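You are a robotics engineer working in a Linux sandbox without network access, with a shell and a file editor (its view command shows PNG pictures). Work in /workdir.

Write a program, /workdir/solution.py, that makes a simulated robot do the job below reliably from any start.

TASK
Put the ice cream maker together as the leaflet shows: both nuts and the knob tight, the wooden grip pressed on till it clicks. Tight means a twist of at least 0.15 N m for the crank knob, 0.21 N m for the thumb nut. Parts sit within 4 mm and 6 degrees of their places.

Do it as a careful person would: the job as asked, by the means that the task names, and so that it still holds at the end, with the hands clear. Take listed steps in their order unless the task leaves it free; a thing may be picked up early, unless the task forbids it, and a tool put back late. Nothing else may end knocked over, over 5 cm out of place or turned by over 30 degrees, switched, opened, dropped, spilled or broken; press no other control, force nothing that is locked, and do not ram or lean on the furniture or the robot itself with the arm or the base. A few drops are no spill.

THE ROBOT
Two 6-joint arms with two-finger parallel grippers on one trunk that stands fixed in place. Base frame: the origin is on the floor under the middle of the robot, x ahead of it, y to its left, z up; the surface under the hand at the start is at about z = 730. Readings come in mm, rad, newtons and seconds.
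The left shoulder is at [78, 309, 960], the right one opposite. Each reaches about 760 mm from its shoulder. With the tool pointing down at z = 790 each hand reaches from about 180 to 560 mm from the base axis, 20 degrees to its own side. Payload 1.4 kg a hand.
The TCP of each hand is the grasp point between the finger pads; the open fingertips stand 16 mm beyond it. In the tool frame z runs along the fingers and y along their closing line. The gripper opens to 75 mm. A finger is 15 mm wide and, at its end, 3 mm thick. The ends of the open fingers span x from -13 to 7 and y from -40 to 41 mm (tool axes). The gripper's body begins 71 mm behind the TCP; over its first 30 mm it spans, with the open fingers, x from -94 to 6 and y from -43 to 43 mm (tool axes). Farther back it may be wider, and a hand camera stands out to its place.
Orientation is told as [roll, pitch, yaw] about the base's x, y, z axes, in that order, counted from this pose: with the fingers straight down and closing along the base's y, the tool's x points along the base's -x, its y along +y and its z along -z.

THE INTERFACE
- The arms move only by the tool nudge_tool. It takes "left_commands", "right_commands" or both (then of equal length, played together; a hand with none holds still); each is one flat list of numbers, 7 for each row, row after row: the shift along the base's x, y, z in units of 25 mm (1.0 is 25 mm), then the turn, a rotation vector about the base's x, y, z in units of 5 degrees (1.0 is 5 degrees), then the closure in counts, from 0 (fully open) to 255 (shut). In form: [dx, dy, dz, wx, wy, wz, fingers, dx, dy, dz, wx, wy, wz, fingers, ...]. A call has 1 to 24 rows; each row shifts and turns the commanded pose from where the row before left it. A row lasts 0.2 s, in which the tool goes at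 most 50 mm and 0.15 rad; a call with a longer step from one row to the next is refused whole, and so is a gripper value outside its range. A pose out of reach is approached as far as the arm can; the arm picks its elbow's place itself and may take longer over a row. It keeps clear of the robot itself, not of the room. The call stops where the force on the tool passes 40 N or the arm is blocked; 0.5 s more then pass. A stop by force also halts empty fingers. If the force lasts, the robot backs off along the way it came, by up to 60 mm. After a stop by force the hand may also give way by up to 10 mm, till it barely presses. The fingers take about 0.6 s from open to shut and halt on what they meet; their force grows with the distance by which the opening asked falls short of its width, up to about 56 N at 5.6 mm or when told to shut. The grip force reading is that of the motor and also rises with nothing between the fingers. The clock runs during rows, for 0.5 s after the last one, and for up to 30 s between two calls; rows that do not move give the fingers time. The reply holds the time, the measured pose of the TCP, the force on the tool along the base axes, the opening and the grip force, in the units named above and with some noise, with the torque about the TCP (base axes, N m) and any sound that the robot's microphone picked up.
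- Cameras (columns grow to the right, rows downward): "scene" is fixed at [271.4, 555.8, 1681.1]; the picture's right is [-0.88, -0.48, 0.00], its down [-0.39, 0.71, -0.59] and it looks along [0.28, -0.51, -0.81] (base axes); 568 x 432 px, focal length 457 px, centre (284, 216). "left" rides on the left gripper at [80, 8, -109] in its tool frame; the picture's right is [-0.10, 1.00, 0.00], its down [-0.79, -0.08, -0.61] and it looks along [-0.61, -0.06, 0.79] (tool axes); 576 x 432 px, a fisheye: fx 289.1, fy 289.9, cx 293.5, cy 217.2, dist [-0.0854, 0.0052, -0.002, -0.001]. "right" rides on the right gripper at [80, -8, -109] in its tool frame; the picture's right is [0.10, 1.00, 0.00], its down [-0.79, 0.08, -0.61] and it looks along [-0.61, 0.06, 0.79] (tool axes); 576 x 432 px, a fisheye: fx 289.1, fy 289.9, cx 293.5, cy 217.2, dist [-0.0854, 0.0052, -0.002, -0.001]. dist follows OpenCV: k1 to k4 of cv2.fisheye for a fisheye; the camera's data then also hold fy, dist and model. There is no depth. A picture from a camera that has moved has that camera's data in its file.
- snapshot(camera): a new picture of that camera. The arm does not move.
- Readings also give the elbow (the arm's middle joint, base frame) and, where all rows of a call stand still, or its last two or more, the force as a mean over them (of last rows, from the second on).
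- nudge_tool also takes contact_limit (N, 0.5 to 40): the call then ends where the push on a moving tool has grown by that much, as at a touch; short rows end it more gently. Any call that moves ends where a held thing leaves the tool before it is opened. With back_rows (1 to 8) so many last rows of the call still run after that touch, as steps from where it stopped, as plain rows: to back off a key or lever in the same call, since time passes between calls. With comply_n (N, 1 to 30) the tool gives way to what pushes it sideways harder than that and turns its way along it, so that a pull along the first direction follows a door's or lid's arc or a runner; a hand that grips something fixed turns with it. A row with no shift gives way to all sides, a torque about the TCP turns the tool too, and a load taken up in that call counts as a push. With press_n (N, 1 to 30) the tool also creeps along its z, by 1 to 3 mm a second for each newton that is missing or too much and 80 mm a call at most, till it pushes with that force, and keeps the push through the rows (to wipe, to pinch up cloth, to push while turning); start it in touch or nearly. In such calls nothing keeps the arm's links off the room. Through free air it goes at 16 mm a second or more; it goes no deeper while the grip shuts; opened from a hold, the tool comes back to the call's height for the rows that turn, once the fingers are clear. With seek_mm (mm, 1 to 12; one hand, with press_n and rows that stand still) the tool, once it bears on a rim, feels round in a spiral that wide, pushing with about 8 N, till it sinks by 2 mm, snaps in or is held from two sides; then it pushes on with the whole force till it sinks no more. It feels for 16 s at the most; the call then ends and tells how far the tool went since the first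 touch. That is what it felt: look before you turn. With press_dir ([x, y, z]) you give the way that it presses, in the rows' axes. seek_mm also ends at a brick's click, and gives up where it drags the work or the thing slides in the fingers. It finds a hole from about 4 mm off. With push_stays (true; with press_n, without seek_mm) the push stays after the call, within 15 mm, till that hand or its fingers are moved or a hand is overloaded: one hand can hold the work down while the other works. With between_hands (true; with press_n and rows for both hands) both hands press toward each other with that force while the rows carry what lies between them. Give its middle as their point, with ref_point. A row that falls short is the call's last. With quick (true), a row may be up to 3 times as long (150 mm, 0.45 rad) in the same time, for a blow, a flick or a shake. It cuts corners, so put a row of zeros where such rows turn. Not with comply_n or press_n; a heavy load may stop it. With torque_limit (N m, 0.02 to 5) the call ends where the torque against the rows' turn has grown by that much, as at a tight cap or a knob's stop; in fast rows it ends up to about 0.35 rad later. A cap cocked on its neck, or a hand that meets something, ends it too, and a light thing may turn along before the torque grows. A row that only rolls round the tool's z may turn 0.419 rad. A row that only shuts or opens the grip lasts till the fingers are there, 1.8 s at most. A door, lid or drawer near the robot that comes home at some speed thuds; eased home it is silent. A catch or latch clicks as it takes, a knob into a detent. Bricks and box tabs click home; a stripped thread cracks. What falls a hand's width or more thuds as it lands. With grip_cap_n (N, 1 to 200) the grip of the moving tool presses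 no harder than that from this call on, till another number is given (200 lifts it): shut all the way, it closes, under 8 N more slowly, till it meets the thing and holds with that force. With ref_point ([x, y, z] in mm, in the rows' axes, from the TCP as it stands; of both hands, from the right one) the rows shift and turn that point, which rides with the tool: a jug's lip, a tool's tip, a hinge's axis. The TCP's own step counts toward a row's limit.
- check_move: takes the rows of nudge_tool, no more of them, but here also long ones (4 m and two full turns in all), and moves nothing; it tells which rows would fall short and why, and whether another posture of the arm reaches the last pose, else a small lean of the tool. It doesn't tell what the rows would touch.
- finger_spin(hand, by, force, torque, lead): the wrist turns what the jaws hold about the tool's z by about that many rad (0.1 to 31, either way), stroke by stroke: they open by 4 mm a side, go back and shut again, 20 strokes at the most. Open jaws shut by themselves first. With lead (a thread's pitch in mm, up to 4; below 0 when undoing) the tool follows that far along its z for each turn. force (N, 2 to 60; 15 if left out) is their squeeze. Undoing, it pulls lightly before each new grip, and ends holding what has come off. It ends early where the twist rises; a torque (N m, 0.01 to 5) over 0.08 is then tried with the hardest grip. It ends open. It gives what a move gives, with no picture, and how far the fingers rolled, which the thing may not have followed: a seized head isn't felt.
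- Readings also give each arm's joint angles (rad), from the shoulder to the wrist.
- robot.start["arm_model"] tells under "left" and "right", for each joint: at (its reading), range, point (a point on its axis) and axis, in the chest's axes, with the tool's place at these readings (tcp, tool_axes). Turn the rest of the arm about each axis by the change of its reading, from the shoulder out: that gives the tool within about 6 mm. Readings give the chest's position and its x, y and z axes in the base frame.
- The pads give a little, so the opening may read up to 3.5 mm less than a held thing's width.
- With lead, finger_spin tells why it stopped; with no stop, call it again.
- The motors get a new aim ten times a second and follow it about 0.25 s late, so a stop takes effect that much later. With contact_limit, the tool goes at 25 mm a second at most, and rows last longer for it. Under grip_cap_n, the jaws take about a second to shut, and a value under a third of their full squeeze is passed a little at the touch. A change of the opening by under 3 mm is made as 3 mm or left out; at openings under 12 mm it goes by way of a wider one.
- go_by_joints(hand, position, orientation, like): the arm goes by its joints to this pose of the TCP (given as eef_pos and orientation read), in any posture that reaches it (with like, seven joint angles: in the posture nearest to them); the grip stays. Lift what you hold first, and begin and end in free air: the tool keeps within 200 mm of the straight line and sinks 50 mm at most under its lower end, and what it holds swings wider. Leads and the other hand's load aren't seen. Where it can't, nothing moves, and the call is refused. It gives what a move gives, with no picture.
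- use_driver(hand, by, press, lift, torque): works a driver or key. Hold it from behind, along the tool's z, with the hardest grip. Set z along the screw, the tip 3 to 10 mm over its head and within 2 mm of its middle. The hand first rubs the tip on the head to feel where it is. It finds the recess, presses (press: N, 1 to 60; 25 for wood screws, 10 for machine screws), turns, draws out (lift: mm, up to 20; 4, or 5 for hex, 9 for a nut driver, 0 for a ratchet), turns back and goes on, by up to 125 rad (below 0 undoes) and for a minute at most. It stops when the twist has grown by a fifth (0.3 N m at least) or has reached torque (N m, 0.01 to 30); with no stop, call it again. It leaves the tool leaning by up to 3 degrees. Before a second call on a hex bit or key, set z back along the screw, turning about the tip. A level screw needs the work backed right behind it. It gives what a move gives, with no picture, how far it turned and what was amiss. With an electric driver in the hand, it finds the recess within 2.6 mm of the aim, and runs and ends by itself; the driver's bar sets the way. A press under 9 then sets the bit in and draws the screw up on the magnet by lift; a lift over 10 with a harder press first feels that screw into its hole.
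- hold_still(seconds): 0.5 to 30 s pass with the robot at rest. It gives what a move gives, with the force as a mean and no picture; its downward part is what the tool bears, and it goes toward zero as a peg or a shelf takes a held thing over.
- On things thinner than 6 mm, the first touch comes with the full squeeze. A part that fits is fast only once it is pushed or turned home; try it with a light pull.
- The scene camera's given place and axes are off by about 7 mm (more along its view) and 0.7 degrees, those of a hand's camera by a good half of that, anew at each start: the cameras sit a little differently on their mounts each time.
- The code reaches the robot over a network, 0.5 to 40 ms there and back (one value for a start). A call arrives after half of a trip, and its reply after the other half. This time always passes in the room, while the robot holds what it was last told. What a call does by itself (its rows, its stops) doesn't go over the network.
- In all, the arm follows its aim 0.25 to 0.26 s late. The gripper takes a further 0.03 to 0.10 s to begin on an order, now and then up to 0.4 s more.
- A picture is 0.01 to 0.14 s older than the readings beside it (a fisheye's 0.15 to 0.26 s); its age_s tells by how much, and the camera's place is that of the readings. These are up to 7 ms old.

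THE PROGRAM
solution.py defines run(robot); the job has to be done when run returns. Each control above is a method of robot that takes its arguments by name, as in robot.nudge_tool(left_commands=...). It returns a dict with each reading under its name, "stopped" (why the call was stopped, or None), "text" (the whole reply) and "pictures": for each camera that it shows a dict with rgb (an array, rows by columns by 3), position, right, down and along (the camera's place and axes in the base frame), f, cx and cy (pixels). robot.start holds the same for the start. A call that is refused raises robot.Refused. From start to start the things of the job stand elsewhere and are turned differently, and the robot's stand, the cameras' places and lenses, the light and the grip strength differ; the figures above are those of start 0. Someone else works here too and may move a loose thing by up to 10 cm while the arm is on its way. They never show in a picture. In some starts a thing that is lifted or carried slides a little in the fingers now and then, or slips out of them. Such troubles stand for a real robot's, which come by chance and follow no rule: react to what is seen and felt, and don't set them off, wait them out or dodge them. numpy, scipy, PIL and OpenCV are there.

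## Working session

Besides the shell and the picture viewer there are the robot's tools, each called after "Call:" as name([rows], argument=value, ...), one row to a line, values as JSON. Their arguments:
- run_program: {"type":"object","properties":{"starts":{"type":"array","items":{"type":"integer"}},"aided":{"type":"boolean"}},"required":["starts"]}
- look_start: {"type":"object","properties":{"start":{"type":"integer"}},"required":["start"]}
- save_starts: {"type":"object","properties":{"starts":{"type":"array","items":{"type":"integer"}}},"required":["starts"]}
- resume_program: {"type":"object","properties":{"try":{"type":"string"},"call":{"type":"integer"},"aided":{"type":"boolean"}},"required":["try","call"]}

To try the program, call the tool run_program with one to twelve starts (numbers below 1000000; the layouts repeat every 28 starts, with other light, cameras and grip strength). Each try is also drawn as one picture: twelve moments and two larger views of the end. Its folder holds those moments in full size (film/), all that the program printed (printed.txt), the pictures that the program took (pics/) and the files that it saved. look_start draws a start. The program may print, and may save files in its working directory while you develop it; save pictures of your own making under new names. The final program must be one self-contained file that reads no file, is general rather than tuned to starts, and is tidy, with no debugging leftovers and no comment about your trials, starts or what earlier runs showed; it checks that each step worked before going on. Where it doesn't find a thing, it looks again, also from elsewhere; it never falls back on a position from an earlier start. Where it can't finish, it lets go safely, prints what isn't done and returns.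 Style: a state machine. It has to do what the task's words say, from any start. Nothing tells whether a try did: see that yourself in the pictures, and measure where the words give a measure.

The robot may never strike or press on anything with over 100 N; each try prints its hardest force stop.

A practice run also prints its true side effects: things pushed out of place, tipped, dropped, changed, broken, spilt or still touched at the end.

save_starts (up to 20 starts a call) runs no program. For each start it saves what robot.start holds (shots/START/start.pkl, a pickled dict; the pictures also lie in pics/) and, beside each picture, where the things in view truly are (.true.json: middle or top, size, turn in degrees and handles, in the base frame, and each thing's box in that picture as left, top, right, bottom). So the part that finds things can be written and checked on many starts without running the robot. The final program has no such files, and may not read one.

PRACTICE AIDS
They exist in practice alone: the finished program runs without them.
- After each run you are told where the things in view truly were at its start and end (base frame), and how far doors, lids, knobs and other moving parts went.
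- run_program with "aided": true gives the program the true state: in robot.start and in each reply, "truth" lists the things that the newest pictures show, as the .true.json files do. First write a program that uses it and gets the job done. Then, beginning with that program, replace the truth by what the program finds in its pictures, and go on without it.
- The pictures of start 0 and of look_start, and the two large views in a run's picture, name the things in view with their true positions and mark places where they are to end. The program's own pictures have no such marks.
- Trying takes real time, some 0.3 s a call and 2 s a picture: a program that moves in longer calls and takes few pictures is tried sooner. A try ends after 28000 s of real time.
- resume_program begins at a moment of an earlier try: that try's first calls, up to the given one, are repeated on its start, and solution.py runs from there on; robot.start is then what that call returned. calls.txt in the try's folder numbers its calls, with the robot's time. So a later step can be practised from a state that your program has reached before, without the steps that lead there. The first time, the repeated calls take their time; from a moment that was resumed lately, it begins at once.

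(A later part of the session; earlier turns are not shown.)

```bash
cd /workdir; ls -la . dev dev/src; wc -l dev/src/* dev/*.py; cat dev/b.sh dev/n.sh
```

```text
.:
total 104
drwxr-xr-x  9 agent agent  4096 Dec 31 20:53 .
drwxr-xr-x 22 root  root   4096 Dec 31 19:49 ..
drwxr-xr-x  2 agent agent  4096 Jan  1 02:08 __pycache__
drwxr-xr-x  3 agent agent  4096 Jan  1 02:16 dev
drwxr-xr-x  2 agent agent  4096 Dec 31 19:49 pics
drwxr-xr-x 47 agent agent  4096 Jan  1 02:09 runs
drwxr-xr-x 50 agent agent  4096 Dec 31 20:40 shots
-rw-r--r--  1 agent agent 66591 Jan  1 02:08 solution.py
drwxr-xr-x  3 agent agent  4096 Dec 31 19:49 start0
drwxr-xr-x  2 agent agent  4096 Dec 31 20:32 v

dev:
total 144
drwxr-xr-x 3 agent agent  4096 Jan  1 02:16 .
drwxr-xr-x 9 agent agent  4096 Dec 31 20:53 ..
-rwxr-xr-x 1 agent agent   129 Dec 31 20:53 b.sh
-rw-r--r-- 1 agent agent  3837 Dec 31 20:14 base0.py
-rw-r--r-- 1 agent agent   906 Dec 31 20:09 camlib.py
-rw-r--r-- 1 agent agent  3193 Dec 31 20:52 design.py
-rw-r--r-- 1 agent agent  1345 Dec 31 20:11 e1.py
-rw-r--r-- 1 agent agent  1533 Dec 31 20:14 e2.py
-rw-r--r-- 1 agent agent  2793 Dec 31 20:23 e3.py
-rw-r--r-- 1 agent agent  2134 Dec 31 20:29 e4.py
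-rw-r--r-- 1 agent agent  1150 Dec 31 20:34 e5.py
-rw-r--r-- 1 agent agent  2770 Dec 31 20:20 fit1.py
-rw-r--r-- 1 agent agent  2607 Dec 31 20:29 fit2.py
-rw-r--r-- 1 agent agent  1668 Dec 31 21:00 g_all.py
-rw-r--r-- 1 agent agent  2423 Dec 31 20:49 g_finger.py
-rw-r--r-- 1 agent agent   828 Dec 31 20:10 k0.py
-rw-r--r-- 1 agent agent  1764 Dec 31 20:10 kin.py
-rw-r--r-- 1 agent agent 11370 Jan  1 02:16 lib.py
-rw-r--r-- 1 agent agent   697 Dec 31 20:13 mont.py
-rwxr-xr-x 1 agent agent   153 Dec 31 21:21 n.sh
-rw-r--r-- 1 agent agent  2073 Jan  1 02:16 p1.py
-rw-r--r-- 1 agent agent  6075 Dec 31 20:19 sfm.py
drwxr-xr-x 2 agent agent  4096 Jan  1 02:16 src
-rw-r--r-- 1 agent agent   530 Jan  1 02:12 t.py
-rw-r--r-- 1 agent agent  2401 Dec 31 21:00 t2.py
-rw-r--r-- 1 agent agent  4802 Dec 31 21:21 wrap.py
-rw-r--r-- 1 agent agent   146 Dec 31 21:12 x1.py
-rw-r--r-- 1 agent agent  1209 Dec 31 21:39 x2.py
-rw-r--r-- 1 agent agent   743 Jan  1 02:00 x3.py
-rw-r--r-- 1 agent agent  4303 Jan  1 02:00 x_common.py
-rw-r--r-- 1 agent agent   900 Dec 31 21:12 x_survey.py

dev/src:
total 100
drwxr-xr-x 2 agent agent 4096 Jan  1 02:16 .
drwxr-xr-x 3 agent agent 4096 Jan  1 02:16 ..
-rw-r--r-- 1 agent agent 6883 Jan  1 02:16 10_geometry.py
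-rw-r--r-- 1 agent agent 4651 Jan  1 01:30 20_meshes.py
-rw-r--r-- 1 agent agent 3813 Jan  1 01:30 25_shapes.py
-rw-r--r-- 1 agent agent 4361 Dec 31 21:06 30_pictures.py
-rw-r--r-- 1 agent agent 5743 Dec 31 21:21 40_fitting.py
-rw-r--r-- 1 agent agent 6611 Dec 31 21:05 50_calibration.py
-rw-r--r-- 1 agent agent 5154 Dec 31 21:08 55_finding.py
-rw-r--r-- 1 agent agent 8275 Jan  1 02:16 60_arms.py
-rw-r--r-- 1 agent agent 9178 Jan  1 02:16 70_world.py
-rw-r--r-- 1 agent agent 3993 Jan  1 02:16 72_handling.py
-rw-r--r-- 1 agent agent 9047 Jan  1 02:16 75_plans.py
   228 dev/src/10_geometry.py
   103 dev/src/20_meshes.py
    77 dev/src/25_shapes.py
   109 dev/src/30_pictures.py
   113 dev/src/40_fitting.py
   121 dev/src/50_calibration.py
    91 dev/src/55_finding.py
   176 dev/src/60_arms.py
   202 dev/src/70_world.py
    85 dev/src/72_handling.py
   182 dev/src/75_plans.py
    70 dev/base0.py
    20 dev/camlib.py
    45 dev/design.py
    25 dev/e1.py
    29 dev/e2.py
    50 dev/e3.py
    38 dev/e4.py
    20 dev/e5.py
    48 dev/fit1.py
    39 dev/fit2.py
    24 dev/g_all.py
    33 dev/g_finger.py
    15 dev/k0.py
    32 dev/kin.py
   169 dev/lib.py
    16 dev/mont.py
    32 dev/p1.py
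    86 dev/sfm.py
     8 dev/t.py
    22 dev/t2.py
    72 dev/wrap.py
     3 dev/x1.py
    17 dev/x2.py
     8 dev/x3.py
    62 dev/x_common.py
    16 dev/x_survey.py
  2486 total
#!/bin/bash
cd /workdir; cat dev/src/*.py dev/wrap.py "$@" > solution.py; python3 -m py_compile solution.py && wc -l solution.py
#!/bin/bash
cd /workdir; d=$(ls -d runs/${1:-}* | tail -1); cat $d/notes.txt | sed 's/ [0-9]*s\]/]/; s/\[ /[/g; s/ \]/]/g' | tr -s ' ' | tail -${2:-200}
```

```bash
cd /workdir; cat dev/src/10_geometry.py dev/src/20_meshes.py dev/src/25_shapes.py
```

```text
"""Puts the ice cream maker together as its leaflet shows.

The arms first calibrate themselves from the pictures of their hand cameras.
A state machine then fits one part after another. Each part is found in the
pictures, measured again in the fingers and checked in its place.

Units are mm, rad, N and s. A pose is a 4 x 4 matrix in the base frame.
"""
import itertools
from dataclasses import dataclass, field, replace
from enum import Enum, auto
from functools import cached_property, lru_cache

import cv2
import numpy as np
from scipy import ndimage, sparse
from scipy.linalg import block_diag
from scipy.sparse.csgraph import connected_components
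from scipy.spatial import cKDTree
from scipy.spatial.transform import Rotation

TABLE = 730.0
UP = np.array([0.0, 0.0, 1.0])
DEG = np.pi / 180


class Setback(Exception):
    """A step did not work out."""


# ---------------------------------------------------------------- geometry

def vec(*values):
    return np.array(values, float)


def length(v):
    return np.linalg.norm(v, axis=-1)


def unit(v):
    return v / np.maximum(length(v), 1e-9)[..., None]


def wrap(angle, period=2 * np.pi):
    return (angle + period / 2) % period - period / 2


def heading(angle):
    return vec(np.cos(angle), np.sin(angle), 0)


def bearing(v):
    return np.arctan2(v[1], v[0])


def rot_x(a):
    c, s = np.cos(a), np.sin(a)
    return np.array([[1, 0, 0], [0, c, -s], [0, s, c]])


def rot_y(a):
    c, s = np.cos(a), np.sin(a)
    return np.array([[c, 0, s], [0, 1, 0], [-s, 0, c]])


def rot_z(a):
    c, s = np.cos(a), np.sin(a)
    return np.array([[c, -s, 0], [s, c, 0], [0, 0, 1]])


def rot(rotation_vector):
    return cv2.Rodrigues(np.array(rotation_vector, float))[0]


def rotation_vector(matrix):
    return Rotation.from_matrix(matrix).as_rotvec()


def skew(v):
    """The matrices of the cross product with v."""
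    return np.cross(np.eye(3), v[..., None, :])


def pose(position=(0, 0, 0), rotation=np.eye(3)):
    T = np.eye(4)
    T[:3, :3], T[:3, 3] = rotation, position
    return T


def inverse(T):
    return pose(-T[:3, 3] @ T[:3, :3], T[:3, :3].T)


def apply(T, points):
    return np.asarray(points, float) @ T[:3, :3].T + T[:3, 3]


def moved(T, shift=(0, 0, 0), turn=(0, 0, 0)):
    """T shifted, and turned about its own origin, in the base's axes."""
    return pose(T[:3, 3] + shift, rot(turn) @ T[:3, :3])


def raised(T, height):
    return moved(T, UP * height)


def spun(T, centre, angle):
    """T turned about the upright line through the centre."""
    return upright(centre, angle) @ pose(-centre) @ T


def between(a, b, share):
    shift, turn = difference(b, a)
    return moved(a, share * shift, share * turn)


def difference(goal, now):
    """The shift and the turn that bring the pose now to the goal."""
    return goal[:3, 3] - now[:3, 3], rotation_vector(goal[:3, :3] @ now[:3, :3].T)


def upright(position, yaw=0.0):
    return pose(position, rot_z(yaw))


def yaw_of(T):
    return bearing(T[:3, 0])


def levelled(T):
    return upright(T[:3, 3], yaw_of(T))


def tilt_of(T):
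    return np.arccos(np.clip(T[2, 2], -1, 1))


def apart(a, b):
    """The level distance between two poses."""
    return length(a[:2, 3] - b[:2, 3])


FINGERS_DOWN = np.diag([-1.0, 1.0, -1.0])


def tool_axes(yaw, lean=0.0):
    """Fingers that point down and lean towards yaw, closing across it."""
    return rot_z(yaw) @ rot_y(-lean) @ FINGERS_DOWN


# -------------------------------------------------------------- kinematics

JOINT_LOW = vec(-2.583, -1.536, 0.035, -1.536, 0.035, -2.059)
JOINT_HIGH = vec(3.019, 2.059, 3.054, 1.536, 3.107, 2.059)
UPPER_ARM, WRIST_LINK = 264.0, 74.0
FOREARM = vec(-60, 0, 245)
WRIST_TO_TCP = vec(44, 0, 166.3)


def arm_base(side):
    return vec(60, 300 * side, 960)


def chain(side, q):
    """The tool's pose, a point on each joint's axis, and these axes."""
    base, turret = arm_base(side), rot_z(-side * q[0])
    shoulder = base + 20 * turret[:, 0]
    elbow = shoulder + UPPER_ARM * (turret @ rot_y(q[1]))[:, 2]
    wrist = elbow + turret @ rot_y(q[1] + q[2]) @ FOREARM
    link = turret @ rot_y(q[1] + q[2] + q[3])
    centre = wrist + WRIST_LINK * link[:, 2]
    hand = link @ rot_x(-side * (q[4] - np.pi / 2)) @ rot_z(-side * q[5])
    points = np.array([base, shoulder, elbow, wrist, centre, centre])
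    axes = np.array([-side * UP, *[turret[:, 1]] * 3, -side * link[:, 0], -side * hand[:, 2]])
    return pose(centre + hand @ WRIST_TO_TCP, hand), points, axes


def forward(side, q):
    return chain(side, q)[0]


def inverse_kinematics(side, T):
    """The joint angles with the elbow up, or None beyond the arm's length."""
    centre = apply(T, -WRIST_TO_TCP) - arm_base(side)
    azimuth = bearing(centre)
    hand = rot_z(-azimuth) @ T[:3, :3]
    pitch = np.arctan2(hand[0, 2], hand[2, 2]) % (2 * np.pi)
    swing = -np.arcsin(np.clip(hand[1, 2], -1, 1))
    roll = bearing((rot_x(-swing) @ rot_y(-pitch) @ hand)[:, 0])
    out = np.hypot(*centre[:2]) - 20 - WRIST_LINK * np.sin(pitch)
    up = centre[2] - WRIST_LINK * np.cos(pitch)
    fore = np.hypot(FOREARM[0], FOREARM[2])
    cosine = (out ** 2 + up ** 2 - UPPER_ARM ** 2 - fore ** 2) / (2 * UPPER_ARM * fore)
    if abs(cosine) > 1:
        return None
    bend = np.arccos(cosine)
    shoulder = np.arctan2(out, up) - np.arctan2(fore * np.sin(bend), UPPER_ARM + fore * cosine)
    elbow = bend + np.arctan2(-FOREARM[0], FOREARM[2])
    return vec(-side * azimuth, shoulder, elbow, pitch - shoulder - elbow,
               np.pi / 2 - side * swing, -side * roll)


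def jacobian(side, q, point):
    """The shift of a point on the hand, and its turn, for each joint."""
    _, points, axes = chain(side, q)
    return np.vstack([np.cross(axes, point - points).T, axes.T])


def sag(side, q, lag=np.zeros(6)):
    """How far the links stand from the motors by flex and by the gears' play."""
    T, points, axes = chain(side, q)
    centres = np.array([points[1], *(points[1:4] + points[2:5]) / 2, points[4],
                        apply(T, (-44, 0, -100))])
    weights = 9.81e-3 * vec(0, 1.2, 1.0, 0.4, 0.35, 0.7)
    carried = np.cumsum(weights[::-1])[::-1]
    lever = np.cumsum((weights[:, None] * centres)[::-1], 0)[::-1] - carried[:, None] * points
    torque = lever[:, 0] * axes[:, 1] - lever[:, 1] * axes[:, 0]
    loaded = np.tanh(torque / 0.05)
    return DEG * (vec(0, 0.04, 0, 0.37, 0.7, 0) * torque + vec(0, 0, 0, 0.15, 0.11, 0) * loaded
                  + vec(0.16, 0, 0, 0.14, 0.08, 0.07) * np.tanh(lag / 0.003) * (1 - loaded ** 2))


def nominal_mount(side):
    """The hand camera's pose in the tool frame: x right, y down, z along."""
    along = unit(vec(-0.6082, -0.0597 * side, 0.7914))
    down = unit(np.cross(along, vec(-0.0976 * side, 0.9952, 0)))
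    return pose((80.1, 7.85 * side, -109.3), np.column_stack([np.cross(down, along), down, along]))


# ------------------------------------------------------------------ meshes

def loft(rings, hollow=False):
    """The solid through a row of rings. A hollow one joins its last ring to its first."""
    rings = np.array(rings, float)
    if not hollow:
        middles = rings[[0, -1]].mean(1, keepdims=True)
        ends = middles + 1e-4 * (rings[[0, -1]] - middles)
        rings = np.concatenate([ends[:1], rings, ends[1:]])
    a = np.arange(rings.size // 3).reshape(rings.shape[:2])
    b, d = np.roll(a, -1, 1), np.roll(a, -1, 0)
    c = np.roll(b, -1, 0)
    faces = np.concatenate([np.stack([a, b, c], -1), np.stack([a, c, d], -1)]).reshape(-1, 3)
    vertices = rings.reshape(-1, 3)
    return vertices, faces if np.linalg.det(vertices[faces]).sum() > 0 else faces[:, ::-1]


def lathe(*profile, sides=36, hollow=False, x=0.0, phase=0.5):
    """A solid of revolution from (radius, height) pairs, its axis at x."""
    angles = (np.arange(sides) + phase) * 2 * np.pi / sides
    return loft([np.column_stack([x + r * np.cos(angles), r * np.sin(angles), np.full(sides, z)])
                 for r, z in profile], hollow)


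def rectangle(xs, ys, z):
    return [(xs[0], ys[0], z), (xs[1], ys[0], z), (xs[1], ys[1], z), (xs[0], ys[1], z)]


def box(xs, ys, zs):
    return loft([rectangle(xs, ys, z) for z in zs])


def placed(T, solid):
    return apply(T, solid[0]), solid[1]


def around(count, *solids):
    """Copies of the solids, evenly turned about z."""
    return [placed(upright((0, 0, 0), 2 * np.pi * k / count), solid)
            for k in range(count) for solid in solids]


class Mesh:
    """Closed solids, with the edges that a camera can see of them."""

    def __init__(self, *solids):
        self.solids = solids
        starts = np.cumsum([0] + [len(vertices) for vertices, _ in solids])
        self.vertices = np.vstack([vertices for vertices, _ in solids])
        faces = np.vstack([faces + start for (_, faces), start in zip(solids, starts)])
        corners = self.vertices[faces]
        normals = np.cross(corners[:, 1] - corners[:, 0], corners[:, 2] - corners[:, 0])
        real = length(normals) > 0.05
        self.normals = unit(normals)
        self.levels = (self.normals * corners[:, 0]).sum(1)
        self.corners, self.real = corners, real
        sides = np.sort(np.stack([faces, np.roll(faces, 1, 1)], -1).reshape(-1, 2), 1)
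        order = np.lexsort(sides.T)
        edges, beside = sides[order[::2]], order.reshape(-1, 2) // 3
        keep = real[beside].all(1)
        self.edges, self.beside = edges[keep], beside[keep]
        self.sharp = self.normals[self.beside].prod(1).sum(1) < np.cos(38 * DEG)

    @lru_cache(None)
    def skin(self, step):
        """Points on the surface, about step apart."""
        points = []
        for a, b, c in self.corners[self.real]:
            count = int(max(length(b - a), length(c - a)) / step * 1.5) + 1
            u, v = np.nonzero(np.tri(count + 1)[::-1])
            points.append(a + (np.outer(u, b - a) + np.outer(v, c - a)) / count)
        points = np.vstack(points)
        return points[np.unique((points / step).round(), axis=0, return_index=True)[1]]

    def facing(self, eye):
        return self.normals @ eye > self.levels

    def outline(self, eye, step, most):
        """Points on the creases and contours seen from the eye, and their directions."""
        front = self.facing(eye)[self.beside]
        edges = self.edges[(front[:, 0] != front[:, 1]) | (self.sharp & front.any(1))]
        a, b = self.vertices[edges[:, 0]], self.vertices[edges[:, 1]]
        spans = np.r_[0, np.cumsum(length(unit(a - eye) - unit(b - eye)))]
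        count = int(np.clip(spans[-1] / step, 1, most))
        at = np.interp((np.arange(count) + 0.5) / count * spans[-1], spans, np.arange(len(spans)))
        index = at.astype(int)
        return a[index] + (at - index)[:, None] * (b - a)[index], unit(b - a)[index]

    def hides(self, eye, points):
        """Which of the points lie behind this mesh."""
        front = self.facing(eye) & self.real
        corners = (self.corners[front] - eye).astype(np.float32)
        rays = (points - eye).astype(np.float32)
        walls = np.cross(corners, np.roll(corners, 1, 1))
        within = (rays @ walls[:, 0].T >= 0) & (rays @ walls[:, 1].T >= 0)
        ray, face = np.nonzero(within & (rays @ walls[:, 2].T >= 0))
        normals = self.normals[front][face]
        share = (normals * corners[face, 0]).sum(1) / np.minimum((normals * rays[ray]).sum(1), -1e-6)
        hidden = np.zeros(len(points), bool)
        hidden[ray[(1 - share) * length(rays[ray]) > 1.0]] = True
        return hidden


# ------------------------------------------------------------------ shapes

FINGER_SECTIONS = [(15.7, -5.8, 0, 2.85), (-10.7, -29.5, 0.9, 7.45),
                   (-49.2, -62, 3.25, 23.4), (-66, -90, 4, 23.5)]
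PALM = Mesh(box((-94, 7), (-62, 62), (-80, -58)), box((-72, -14), (-30, 30), (-150, -80)))


@lru_cache(None)
def fingers(opening):
    return Mesh(*[loft([rectangle((back, 6), side * (opening / 2 + vec(inner, outer)), z)
                        for z, back, inner, outer in FINGER_SECTIONS]) for side in (1, -1)])


def ring(*profile, **options):
    return lathe(*profile, hollow=True, **options)


def square(half, z):
    return rectangle((-half, half), (-half, half), z)


@dataclass(eq=False)
class Shape:
    """A kind of part, with its underside at z = 0.

    It looks the same after a turn by period, or after any turn if that is 0.
    It is searched for by its outline at the height level, and by its tint
    against the table: redness, blueness and brightness. On the table it lies
    in the pose rest.
    """
    name: str
    mesh: Mesh
    period: float
    level: float
    tint: tuple
    rest: np.ndarray = field(default_factory=pose)


STUD_X, CRANK_PIN_X = 108.0, 72.3

TUB = Shape("tub", Mesh(
    ring((85.1, 0), (95, 149.3), (83.2, 149.3), (73.8, 11.2), (73.8, 0), sides=18, phase=0),
    ring((66.4, 11.2), (66.4, 33.2), (61, 33.2), (51.1, 19), (51.1, 11.2), sides=24),
    lathe((74, 0), (74, 11), sides=18, phase=0),
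    *around(2, loft([rectangle((93.6, x), (-17.35, 17.35), z)
                     for x, z in ((100.6, 128.4), (100.6, 171.7), (123.8, 171.7), (123.8, 180))]),
            lathe((4, 180), (4, 199.8), (2.8, 201), sides=16, x=STUD_X))), np.pi, 180, (-0.3, -0.15, -0.6))
CAN = Shape("can", Mesh(lathe((50, 0), (50, 145), (47.9, 145), (47.9, 2))), 0, 145, (0, 0, -0.5))
DASHER = Shape("dasher", Mesh(
    lathe((9.6, 0), (9.6, 14.3), (6.8, 14.3), (6.8, 202.4), sides=20),
    loft([square(4.4, 202.4), square(4.4, 211.8), square(3.2, 215)]),
    lathe((2.7, 215), (2.7, 224), sides=12),
    *around(4, box((6, 44.1), (-2.6, 2.6), (0, 5.3)), box((6, 44.1), (-2.6, 2.6), (105.2, 110.1))),
    *around(2, box((32.6, 44.1), (-2.55, 2.55), (5.3, 105.2)),
            box((-1.2, 1.2), (20.1, 29.85), (5.3, 105.2)))), np.pi, 110, (0, 0, -0.3))
LID = Shape("lid", Mesh(ring((54, 0), (54, 11.8), (16, 11.8), (16, 28), (7.5, 28), (7.5, 0))),
            0, 13, (0, 0, 0))
FRAME = Shape("top frame", Mesh(
    ring((17.9, 9.4), (17.9, 24.5), (15, 27.7), (7.7, 27.7), (7.7, 9.4), sides=24),
    box((-123.9, 123.9), (-17.9, 17.9), (0, 9.4)),
    *around(2, loft([rectangle((17.5, x), (-2.8, 2.8), z) for x, z in ((80, 9.4), (17.6, 21.3))]),
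            lathe((4.8, 9.3), (4.8, 9.5), sides=16, x=STUD_X))), np.pi, 9, (-0.35, -0.15, -0.6))
NUT = Shape("thumb nut", Mesh(ring((7.9, 0), (7.9, 5.2), (13.86, 5.2), (13.86, 14), (3.9, 14), (3.9, 0),
                                   sides=24)), 0, 13, (0.2, -0.7, -0.3))
BUSHING = Shape("bushing", Mesh(ring((15.04, 0), (15.04, 8.9), (7.2, 8.9), (7.2, 0), sides=24)),
                0, 9, (0, -0.05, 0.3))
CRANK = Shape("crank", Mesh(
    loft([square(11.45, 0), square(11.45, 11), square(4.8, 11), square(4.8, 0)], hollow=True),
    box((11.45, 81.6), (-7.5, 7.5), (0, 8.7)),
    lathe((3.9, 8.7), (3.9, 34.2), (2.6, 35.5), sides=12, x=CRANK_PIN_X)), 2 * np.pi, 9, (0.65, 0, -0.8))
KNOB = Shape("knob", Mesh(lathe((11.8, 0), (11.8, 14), (7.9, 19), sides=24)), 0, 13, (0, 0, -1.3))
GRIP = Shape("wooden grip", Mesh(lathe((4.5, 28), (4.5, 0), (11, 0), (11, 28), (13, 40), (11, 49), (6.5, 52),
                                       sides=24)), 2 * np.pi, 13, (0.2, -0.3, -0.1),
             pose((-26, 0, 11), rot_y(87 * DEG)))
TABLE_TOP = Shape("table", Mesh(box((-347, 347), (-598, 598), (-1, 0))), np.pi, 0, (0, 0, 0))
```

```bash
cd /workdir; cat dev/src/30_pictures.py dev/src/40_fitting.py dev/src/50_calibration.py dev/src/55_finding.py
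```

```text
# ---------------------------------------------------------------- pictures

class Lens:
    """The fisheye of a hand camera."""

    def __init__(self, shot):
        self.focus = 1.001 * vec(shot["f"], shot["fy"])
        self.centre = vec(shot["cx"] + 0.6, shot["cy"] + 0.5)
        self.size = shot["rgb"].shape[:2]
        self.terms = [*np.array(shot["dist"])[::-1], 1.0]

    def bend(self, angle):
        return angle * np.polyval(np.array(self.terms, angle.dtype), angle * angle)

    def project(self, points):
        radius = np.hypot(points[..., 0], points[..., 1]) + 1e-9
        scale = self.bend(np.minimum(np.arctan2(radius, points[..., 2]), 1.6)) / radius
        return points[..., :2] * scale[..., None] * self.focus + self.centre

    def rays(self, pixels):
        plane = (pixels - self.centre) / self.focus
        angles = np.linspace(0, 1.6, 2000)
        angle = np.interp(length(plane), self.bend(angles), angles)[..., None]
        return np.concatenate([unit(plane) * np.sin(angle), np.cos(angle)], -1)

    def covers(self, pixels):
        inside = (pixels > 3) & (pixels < vec(*self.size[::-1]) - 4)
        return inside.all(-1) & (length(pixels - self.centre) < 278)


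def read(image, pixels):
    """The image's values at a table of pixel places."""
    return cv2.remap(image, pixels.astype(np.float32), None, cv2.INTER_LINEAR)


def grain_of(image):
    """The edges as vectors of twice their angle, of a length that levels off at 1."""
    dx, dy = (cv2.Scharr(image, -1, *way, scale=1 / 32) for way in ((1, 0), (0, 1)))
    channels = np.ones(3, np.float32)
    a, b = (dx * dx - dy * dy) @ channels, 2 * (dx * dy) @ channels
    return np.stack([a, b], -1) / (np.hypot(a, b) + 4.0 ** 2)[..., None]


def doubled(normals):
    return np.stack([normals[..., 0] ** 2 - normals[..., 1] ** 2,
                     2 * normals[..., 0] * normals[..., 1]], -1)


@dataclass(eq=False)
class Picture:
    rgb: np.ndarray
    lens: Lens
    side: int
    joints: np.ndarray
    opening: float
    tool: np.ndarray
    camera: np.ndarray

    @cached_property
    def tones(self):
        """The colours, smoothed and with the dark ones spread out."""
        return cv2.GaussianBlur(255 * (self.rgb.astype(np.float32) / 255 + 0.02) ** 0.65, (0, 0), 0.7)

    @cached_property
    def grain(self):
        return grain_of(self.tones)

    @cached_property
    def tints(self):
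        """Redness, blueness and brightness against the bright, grey table top."""
        red, green, blue = cv2.split(np.log(self.tones))
        tints = np.dstack([red - green, blue - green, green]) / 0.65
        sample = tints[::4, ::4].reshape(-1, 3)
        grey = sample[(length(sample[:, :2]) < 0.25) & (sample[:, 2] > np.percentile(sample[:, 2], 65))]
        return tints - np.median(grey if len(grey) else sample, 0)

    @property
    def eye(self):
        return self.camera[:3, 3]

    def project(self, points):
        return self.lens.project(apply(inverse(self.camera), points))

    def hand(self, but=None):
        """The meshes of the hand that bears the camera, with their pose."""
        return [(mesh, self.tool) for mesh in (fingers(round(self.opening)), PALM) if mesh is not but]

    def mask(self, scenery, margin):
        """The pixels that show neither the hand nor the scenery."""
        mask = np.zeros(self.lens.size, np.uint8)
        cv2.circle(mask, np.intp(self.lens.centre), 280, 1, -1)
        shares = np.linspace(0, 1, 4, endpoint=False)[:, None]
        for mesh, T in [*scenery, *self.hand()]:
            corners = mesh.corners[mesh.facing(apply(inverse(T), self.eye)) & mesh.real][:, :, None]
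            rims = corners + shares * (np.roll(corners, 1, 1) - corners)
            rims = self.project(apply(T, rims.reshape(len(corners), -1, 3)))
            for rim in rims[self.lens.covers(rims).any(1)]:
                cv2.fillPoly(mask, [np.int32(rim.round())], 0)
        return cv2.erode(mask, np.ones((2 * margin + 1,) * 2), borderValue=0)

    def sees(self, points, scenery):
        """Which points are in the picture and hidden by no (mesh, pose) of the scenery."""
        seen = self.lens.covers(self.project(points))
        for mesh, T in scenery:
            local = inverse(T)
            seen[seen] = ~mesh.hides(apply(local, self.eye), apply(local, points[seen]))
        return seen


# ------------------------------------------------- fitting meshes to pictures

def spread(shift=0.0, rise=0.0, tilt=0.0, spin=0.0):
    """The covariance of a pose, from mm and degrees."""
    return np.diag((vec(shift, shift, rise, tilt * DEG, tilt * DEG, spin * DEG) + 1e-5) ** 2)


def play(T, pivot, shifts, turns):
    """The covariance of the pose T from mm along, and degrees about, the axes of the pose pivot."""
    axes, none = pivot[:3, :3], np.zeros((3, 3))
    root = np.block([[axes * shifts, skew(pivot[:3, 3] - T[:3, 3]) @ axes * turns * DEG],
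                     [none, axes * turns * DEG]])
    return root @ root.T + spread()


@dataclass
class Fit:
    pose: np.ndarray
    support: float = 0.0
    count: int = 0
    covariance: np.ndarray = None


class Trace:
    """The outline of a mesh in one picture, and how it moves with the mesh's pose."""

    def __init__(self, mesh, T, picture, scenery, most):
        self.picture = picture
        eye = apply(inverse(T), picture.eye)
        points, directions = mesh.outline(eye, 0.008, most)
        keep = ~mesh.hides(eye, points)
        points, directions = apply(T, points[keep]), directions[keep] @ T[:3, :3].T
        sight = points - picture.eye
        aside = 0.008 * length(sight)[:, None] * unit(np.cross(sight, directions))
        keep = picture.sees(np.vstack([points + aside, points - aside]), scenery).reshape(2, -1).all(0)
        self.points, directions = points[keep], directions[keep]
        self.pixels = picture.project(self.points)
        flow = np.stack([picture.project(self.points + 0.01 * axis) - self.pixels
                         for axis in np.eye(3)], -1) / 0.01
        self.normals = unit(np.einsum("nij,nj->ni", flow, directions))[:, ::-1] * (1, -1)
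        self.flow = np.concatenate([flow, -flow @ skew(self.points - T[:3, 3])], -1)
        self.rates = np.einsum("ni,nij->nj", self.normals, self.flow)

    def supports(self, changes, blur):
        """How well the outline lies on edges after each of these changes of the pose."""
        grain = cv2.GaussianBlur(self.picture.grain, (0, 0), blur)
        pixels = self.pixels + (changes @ self.flow.reshape(-1, 6).T).reshape(len(changes), -1, 2)
        return np.einsum("kni,ni->k", read(grain, pixels), doubled(self.normals))

    def peaks(self, reach):
        """The places of the edges across the outline, and their strengths."""
        steps = np.arange(-reach - 1, reach + 1.01, 0.5)
        across = self.pixels[:, None] + steps[:, None] * self.normals[:, None]
        along = self.normals[:, None, ::-1] * (1, -1)
        strips = [read(self.picture.tones, across + k * along) for k in (-1.2, 0, 1.2)]
        mean = sum(strips) / 3
        slope = length(mean[:, 2:] - mean[:, :-2])
        askew = length(strips[2] - strips[0])[:, 2:-2] / 2.4
        before, here, after = slope[:, :-2], slope[:, 1:-1], slope[:, 2:]
        places = steps[2:-2] + 0.25 * (after - before) / np.maximum(2 * here - before - after, 1e-6)
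        peak = (here > before) & (here >= after)
        return np.where(peak, places, 99), peak * here ** 2 / (here ** 2 + 4.0 ** 2 + 6 * askew ** 2)


def traces_of(mesh, T, pictures, scenery, most):
    traces = [Trace(mesh, T, picture, [*scenery, *picture.hand(but=mesh)], most)
              for picture in pictures]
    return [trace for trace in traces if len(trace.pixels) > 3]


def refine(mesh, prior, T, doubt, pictures, scenery, reaches=(4, 2.5, 2)):
    """Draws the mesh's outline onto the nearest edges, from the pose T on."""
    stiffness, result = np.linalg.inv(doubt), Fit(prior, covariance=doubt)
    for reach in reaches:
        traces = traces_of(mesh, T, pictures, scenery, 700)
        if not traces:
            break
        places, strengths = map(np.vstack, zip(*[trace.peaks(reach) for trace in traces]))
        rates, rows = np.vstack([trace.rates for trace in traces]), np.arange(len(places))
        gone, change = np.concatenate(difference(T, prior)), np.zeros(6)
        for width in np.geomspace(reach / 2, max(reach / 4, 0.6), 6):
            misses = places - (rates @ change)[:, None]
            likely = strengths * np.exp(-0.5 * (misses / width) ** 2)
            best = likely.argmax(1)
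            weighted = rates.T * likely[rows, best]
            information = stiffness + weighted @ rates
            change = np.linalg.solve(information, weighted @ places[rows, best] - stiffness @ gone)
        T = moved(T, change[:3], change[3:])
        result = Fit(T, likely.max(1).mean(), len(rows), np.linalg.inv(information))
    return result


def fit(mesh, prior, doubt, pictures, scenery=()):
    """The pose near the prior, within the covariance doubt, that suits the pictures best."""
    traces = traces_of(mesh, prior, pictures, scenery, 250)
    if not traces:
        return Fit(prior, covariance=doubt)
    draws = np.random.default_rng(0).normal(size=(1000, 6)) @ np.linalg.cholesky(doubt).T
    changes = draws * np.linspace(0, 1.6, 1000)[:, None]
    for blur, share in ((2.2, 0.3), (1.5, 0.12)):
        best = np.argsort(-sum(trace.supports(changes, blur) for trace in traces))[:20]
        changes = np.vstack([changes[best], changes[best].repeat(25, 0) + share * draws[:500]])
    scores = sum(trace.supports(changes, 1.0) for trace in traces)
    rates = np.vstack([trace.rates for trace in traces])
    results = []
    while len(results) < 3 and np.isfinite(scores.max()):
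        change = changes[scores.argmax()]
        start = moved(prior, change[:3], change[3:])
        results.append(refine(mesh, prior, start, doubt, pictures, scenery))
        scores[np.abs((changes - change) @ rates.T).mean(1) < 2] = -np.inf
    return max(results, key=lambda result: result.support)


# ------------------------------------------------------------- calibration

def see_fingers(pictures):
    """Where the fingers stand from where the camera's nominal mount would show them."""
    camera = nominal_mount(pictures[0].side)
    still = replace(pictures[0], rgb=np.median([picture.rgb for picture in pictures], 0),
                    tool=pose(), camera=camera)
    root = np.block([[camera[:3, :3] * (2.5, 2.5, 4.5), skew(camera[:3, 3]) * 0.3 * DEG],
                     [np.zeros((3, 3)), np.eye(3) * 0.3 * DEG]])
    return fit(fingers(round(still.opening)), pose(), root @ root.T, [still])


def features_of(picture):
    grey = cv2.cvtColor(np.clip(picture.tones, 0, 255), cv2.COLOR_RGB2GRAY).astype(np.uint8)
    detector = cv2.SIFT_create(1200, contrastThreshold=0.02, enable_precise_upscale=True)
    spots, looks = detector.detectAndCompute(grey, picture.mask([], 12))
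    return picture.lens.rays(np.array([spot.pt for spot in spots])), np.sqrt(looks / looks.sum(1)[:, None])


def matches(a, b, features_a, features_b):
    """The pairs of features that show the same spot in two pictures."""
    (rays_a, looks_a), (rays_b, looks_b) = features_a, features_b
    unlike = 1.0001 - looks_a @ looks_b.T
    i, j = np.arange(len(rays_a)), unlike.argmin(1)
    first, second = np.partition(unlike, 1, 1)[:, :2].T
    plane = np.cross(rays_a @ a.camera[:3, :3].T, rays_b[j] @ b.camera[:3, :3].T)
    good = (unlike.argmin(0)[j] == i) & (first < 0.6 * second)
    good &= abs(plane @ unit(a.eye - b.eye)) < 0.2
    i, j = i[good], j[good]
    if len(i) >= 15:
        agree = cv2.findEssentialMat(rays_a[i, :2] / rays_a[i, 2:], rays_b[j, :2] / rays_b[j, 2:],
                                     np.eye(3), cv2.USAC_ACCURATE, 0.999, 0.005)[1]
        if agree is not None and agree.sum() >= 15:
            return np.column_stack([i, j])[agree.ravel() > 0]
    return np.zeros((0, 2), int)


def sightings_in(pictures):
    """For spots of the room seen three times or more: picture, spot and ray of each sighting."""
    features = [features_of(picture) for picture in pictures]
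    starts = np.cumsum([0] + [len(rays) for rays, _ in features])
    pairs = np.vstack([matches(pictures[i], pictures[j], features[i], features[j]) + starts[[i, j]]
                       for i, j in itertools.combinations(range(len(pictures)), 2)])
    links = sparse.coo_matrix((np.ones(len(pairs)), pairs.T), shape=(starts[-1],) * 2)
    spot = connected_components(links, directed=False)[1]
    view = np.repeat(np.arange(len(pictures)), np.diff(starts))
    both = spot * len(pictures) + view
    keep = np.bincount(both)[both] == 1
    keep &= np.bincount(spot, keep)[spot] >= 3
    rays = np.vstack([rays for rays, _ in features])
    return view[keep], np.unique(spot[keep], return_inverse=True)[1], rays[keep]


def block_rows(blocks, columns):
    """A sparse matrix with one block in each row of blocks."""
    return sparse.bsr_matrix((blocks, columns, np.arange(len(blocks) + 1))).tocsr()


def calibrate(pictures):
    """Each arm's joint offsets and camera mount, by bundle adjustment of its pictures.

    The unknowns are, for each arm, six joint offsets and six corrections to what
    the fingers tell of the mount, then six small joint errors for each picture.
    The pictures get their corrected poses. The spots of the room are returned too.
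    """
    hands = {side: see_fingers([p for p in pictures if p.side == side]) for side in (1, -1)}
    stiffness = block_diag(*[block for hand in hands.values() for block in (
        np.eye(6) / (3 * DEG) ** 2, np.linalg.inv(hand.covariance + spread(0.2, 0.3, 0.03, 0.03)))],
        np.eye(6 * len(pictures)) / (0.1 * DEG) ** 2)
    x = np.zeros((4 + len(pictures), 6))

    def mount(side):
        return inverse(moved(hands[side].pose, x[2 - side, :3], x[2 - side, 3:])) @ nominal_mount(side)

    def place_cameras():
        rates = np.zeros((len(pictures), 6, *x.shape))
        for k, p in enumerate(pictures):
            q = p.joints + x[1 - p.side] + x[4 + k]
            p.tool = forward(p.side, q)
            p.camera = p.tool @ mount(p.side)
            axes = p.tool[:3, :3]
            rates[k, :, 1 - p.side] = rates[k, :, 4 + k] = jacobian(p.side, q, p.eye)
            rates[k, :, 2 - p.side] = np.block([[-axes, skew(p.eye - p.tool[:3, 3]) @ axes],
                                                [np.zeros((3, 3)), -axes]])
        cameras = np.array([p.camera for p in pictures])[view]
        return cameras[:, :3, 3], np.einsum("nij,nj->ni", cameras[:, :3, :3], rays), rates.reshape(-1, x.size)

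    def per_spot(values):
        sums = np.zeros((spot.max() + 1, *values.shape[1:]))
        np.add.at(sums, spot, values)
        return sums

    view, spot, rays = sightings_in(pictures)
    eyes, seen, rates = place_cameras()
    across = np.eye(3) * 1.002 - seen[:, :, None] * seen[:, None]
    spots = np.linalg.solve(per_spot(across), per_spot(across @ (eyes + 1000 * seen)[..., None]))[..., 0]
    for tolerance in np.r_[np.geomspace(0.08, 0.0015, 22), [0.0015] * 8]:
        distance = length(spots[spot] - eyes)[:, None, None]
        expected = unit(spots[spot] - eyes)
        misses = length(expected - seen)
        weights = (tolerance ** 2 + misses ** 2)[:, None, None] ** -0.5
        by_spot = weights * (np.eye(3) - expected[:, :, None] * expected[:, None]) / distance
        own = per_spot(by_spot.transpose(0, 2, 1) @ by_spot + np.eye(3) / (0.5 * distance) ** 2)
        own = block_rows(np.linalg.inv(own), np.arange(len(own)))
        by_view = block_rows(np.concatenate([-by_spot, weights * skew(seen)], 2), view)
        by_view.resize(by_view.shape[0], len(rates))
        by_spot, errors = block_rows(by_spot, spot), (weights[:, 0] * (expected - seen)).ravel()
        shared, pull = by_view.T @ by_spot, by_spot.T @ errors
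        reduced = (by_view.T @ by_view - shared @ own @ shared.T).toarray()
        step = -np.linalg.solve(stiffness + rates.T @ reduced @ rates, stiffness @ x.ravel()
                                + rates.T @ (by_view.T @ errors - shared @ (own @ pull)))
        spots -= (own @ (pull + shared.T @ (rates @ step))).reshape(-1, 3)
        x += step.reshape(x.shape)
        eyes, seen, rates = place_cameras()
    if np.median(np.bincount(view, misses < 0.004)) < 20:
        raise Setback("the cameras' pictures do not agree")
    agreeing = (misses < 0.003)[:, None]
    sure = (per_spot(agreeing)[:, 0] >= 3) & (length(per_spot(agreeing * seen)) < 0.985 * per_spot(agreeing)[:, 0])
    return {side: (x[1 - side], mount(side)) for side in hands}, spots[sure]


# ----------------------------------------------------------------- finding

def lying(shape, T):
    """The shape's pose on the table at the place and turn of the level pose T."""
    return upright((*T[:2, 3], TABLE), yaw_of(T)) @ shape.rest


def middle_of(shape, T):
    return apply(T, (shape.mesh.vertices.min(0) + shape.mesh.vertices.max(0)) / 2)


def views_of(shape, T, pictures, scenery, most):
    """The nearest pictures that show a good share of the shape."""
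    points = apply(T, shape.mesh.vertices[::len(shape.mesh.vertices) // 20 + 1])
    near = sorted(pictures, key=lambda picture: length(picture.eye - middle_of(shape, T)))
    good = (picture for picture in near if picture.sees(points, [*scenery, *picture.hand()]).mean() > 0.5)
    return list(itertools.islice(good, most))


class Overview:
    """Pictures laid onto level planes over a patch of the room, and merged."""

    def __init__(self, pictures, scenery, low, high, step=2.0):
        self.pictures, self.low, self.step = pictures, vec(*low), step
        self.size = 8 * np.ceil((vec(*high) - low) / step / 8).astype(int)
        self.masks = [picture.mask(scenery, 3) for picture in pictures]

    @lru_cache(3)
    def layer(self, level):
        """The edges, the tints and the weight of the pictures at this height over the table."""
        cells = np.stack(np.meshgrid(*map(np.arange, self.size // 8)), -1) * 8 + 3.5
        points = np.dstack([self.low + cells * self.step, np.full(cells.shape[:2], TABLE + level)])
        sums = np.zeros((*self.size[::-1], 6), np.float32)
        for picture, mask in zip(self.pictures, self.masks):
            distance = length(points - picture.eye)
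            weight = (picture.eye[2] - TABLE - level) / distance * (400 / distance) ** 2
            pixels, weight = (cv2.resize(table.astype(np.float32), self.size)
                              for table in (picture.project(points), np.maximum(weight, 0)))
            weight *= read(mask, pixels)
            layers = np.dstack([grain_of(read(picture.tones, pixels)), read(picture.tints, pixels),
                                np.ones_like(weight)])
            sums += layers * weight[..., None]
        return sums[..., :2] / (sums[..., 5:] + 0.05), sums[..., 2:5] / (sums[..., 5:] + 1e-6)

    def footprint(self, shape, yaw):
        """The shape from above, down to its level."""
        corners = apply(upright((0, 0, 0), yaw) @ shape.rest, shape.mesh.corners)
        upward = shape.mesh.normals @ shape.rest[2, :3] > 0.1
        half = int(length(corners[..., :2]).max() / self.step) + 4
        image = np.zeros((3 * (2 * half + 1),) * 2, np.uint8)
        for face in corners[upward & (corners[..., 2].max(1) > shape.level - 3)]:
            cv2.fillPoly(image, [np.int32((3 * (face[:, :2] / self.step + half) + 1).round())], 255)
        return cv2.resize(image, None, fx=1 / 3, fy=1 / 3, interpolation=cv2.INTER_AREA) / np.float32(255)

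    def candidates(self, shape, count):
        """The poses at which the edges and the tint suit the shape best."""
        grain, tints = self.layer(shape.level)
        planes = cv2.split(cv2.GaussianBlur(grain, (0, 0), 1.0))
        suits = np.exp(-0.5 * length((tints - shape.tint) / (0.2, 0.25, 0.7)) ** 2).astype(np.float32)
        radius = length(apply(shape.rest, shape.mesh.vertices)[:, :2]).max()
        yaws = np.arange(0, shape.period + 1e-6, min(3 * self.step / radius, 0.25))
        best, best_yaw = np.zeros((2, *suits.shape), np.float32)
        for yaw in yaws:
            footprint = self.footprint(shape, yaw)
            edges = grain_of(cv2.merge([10 * footprint] * 3))
            score = sum(cv2.filter2D(plane, -1, edge / length(edges).sum(), borderType=cv2.BORDER_CONSTANT)
                        for plane, edge in zip(planes, cv2.split(edges)))
            score *= 0.2 + cv2.filter2D(suits, -1, footprint / footprint.sum())
            best_yaw[score > best] = yaw
            best = np.maximum(best, score)
        for _ in range(count):
            row, column = np.unravel_index(best.argmax(), best.shape)
            yield best[row, column], upright((*self.low + vec(column, row) * self.step, TABLE), best_yaw[row, column])
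            cv2.circle(best, (int(column), int(row)), int(15 / self.step) + 2, -1, -1)

    def find(self, shape, scenery, doubt, taken=()):
        """The best fit of the shape here, away from the places taken. None if nothing fits."""
        best, best_merit = None, 0
        for score, T in self.candidates(shape, 6):
            if score < best_merit or score < 0.1:
                break
            if any(length(T[:2, 3] - place[:2]) < 20 for place in taken):
                continue
            views = views_of(shape, T @ shape.rest, self.pictures, scenery, 6)
            for turn in (0, np.pi) if shape is GRIP else (0, np.pi / 2) if shape is DASHER else (0,):
                result = fit(shape.mesh, T @ pose(rotation=rot_z(turn)) @ shape.rest, doubt, views, scenery)
                if result.support > 0.3 and score * result.support > best_merit:
                    best, best_merit = result, score * result.support
        return best
```

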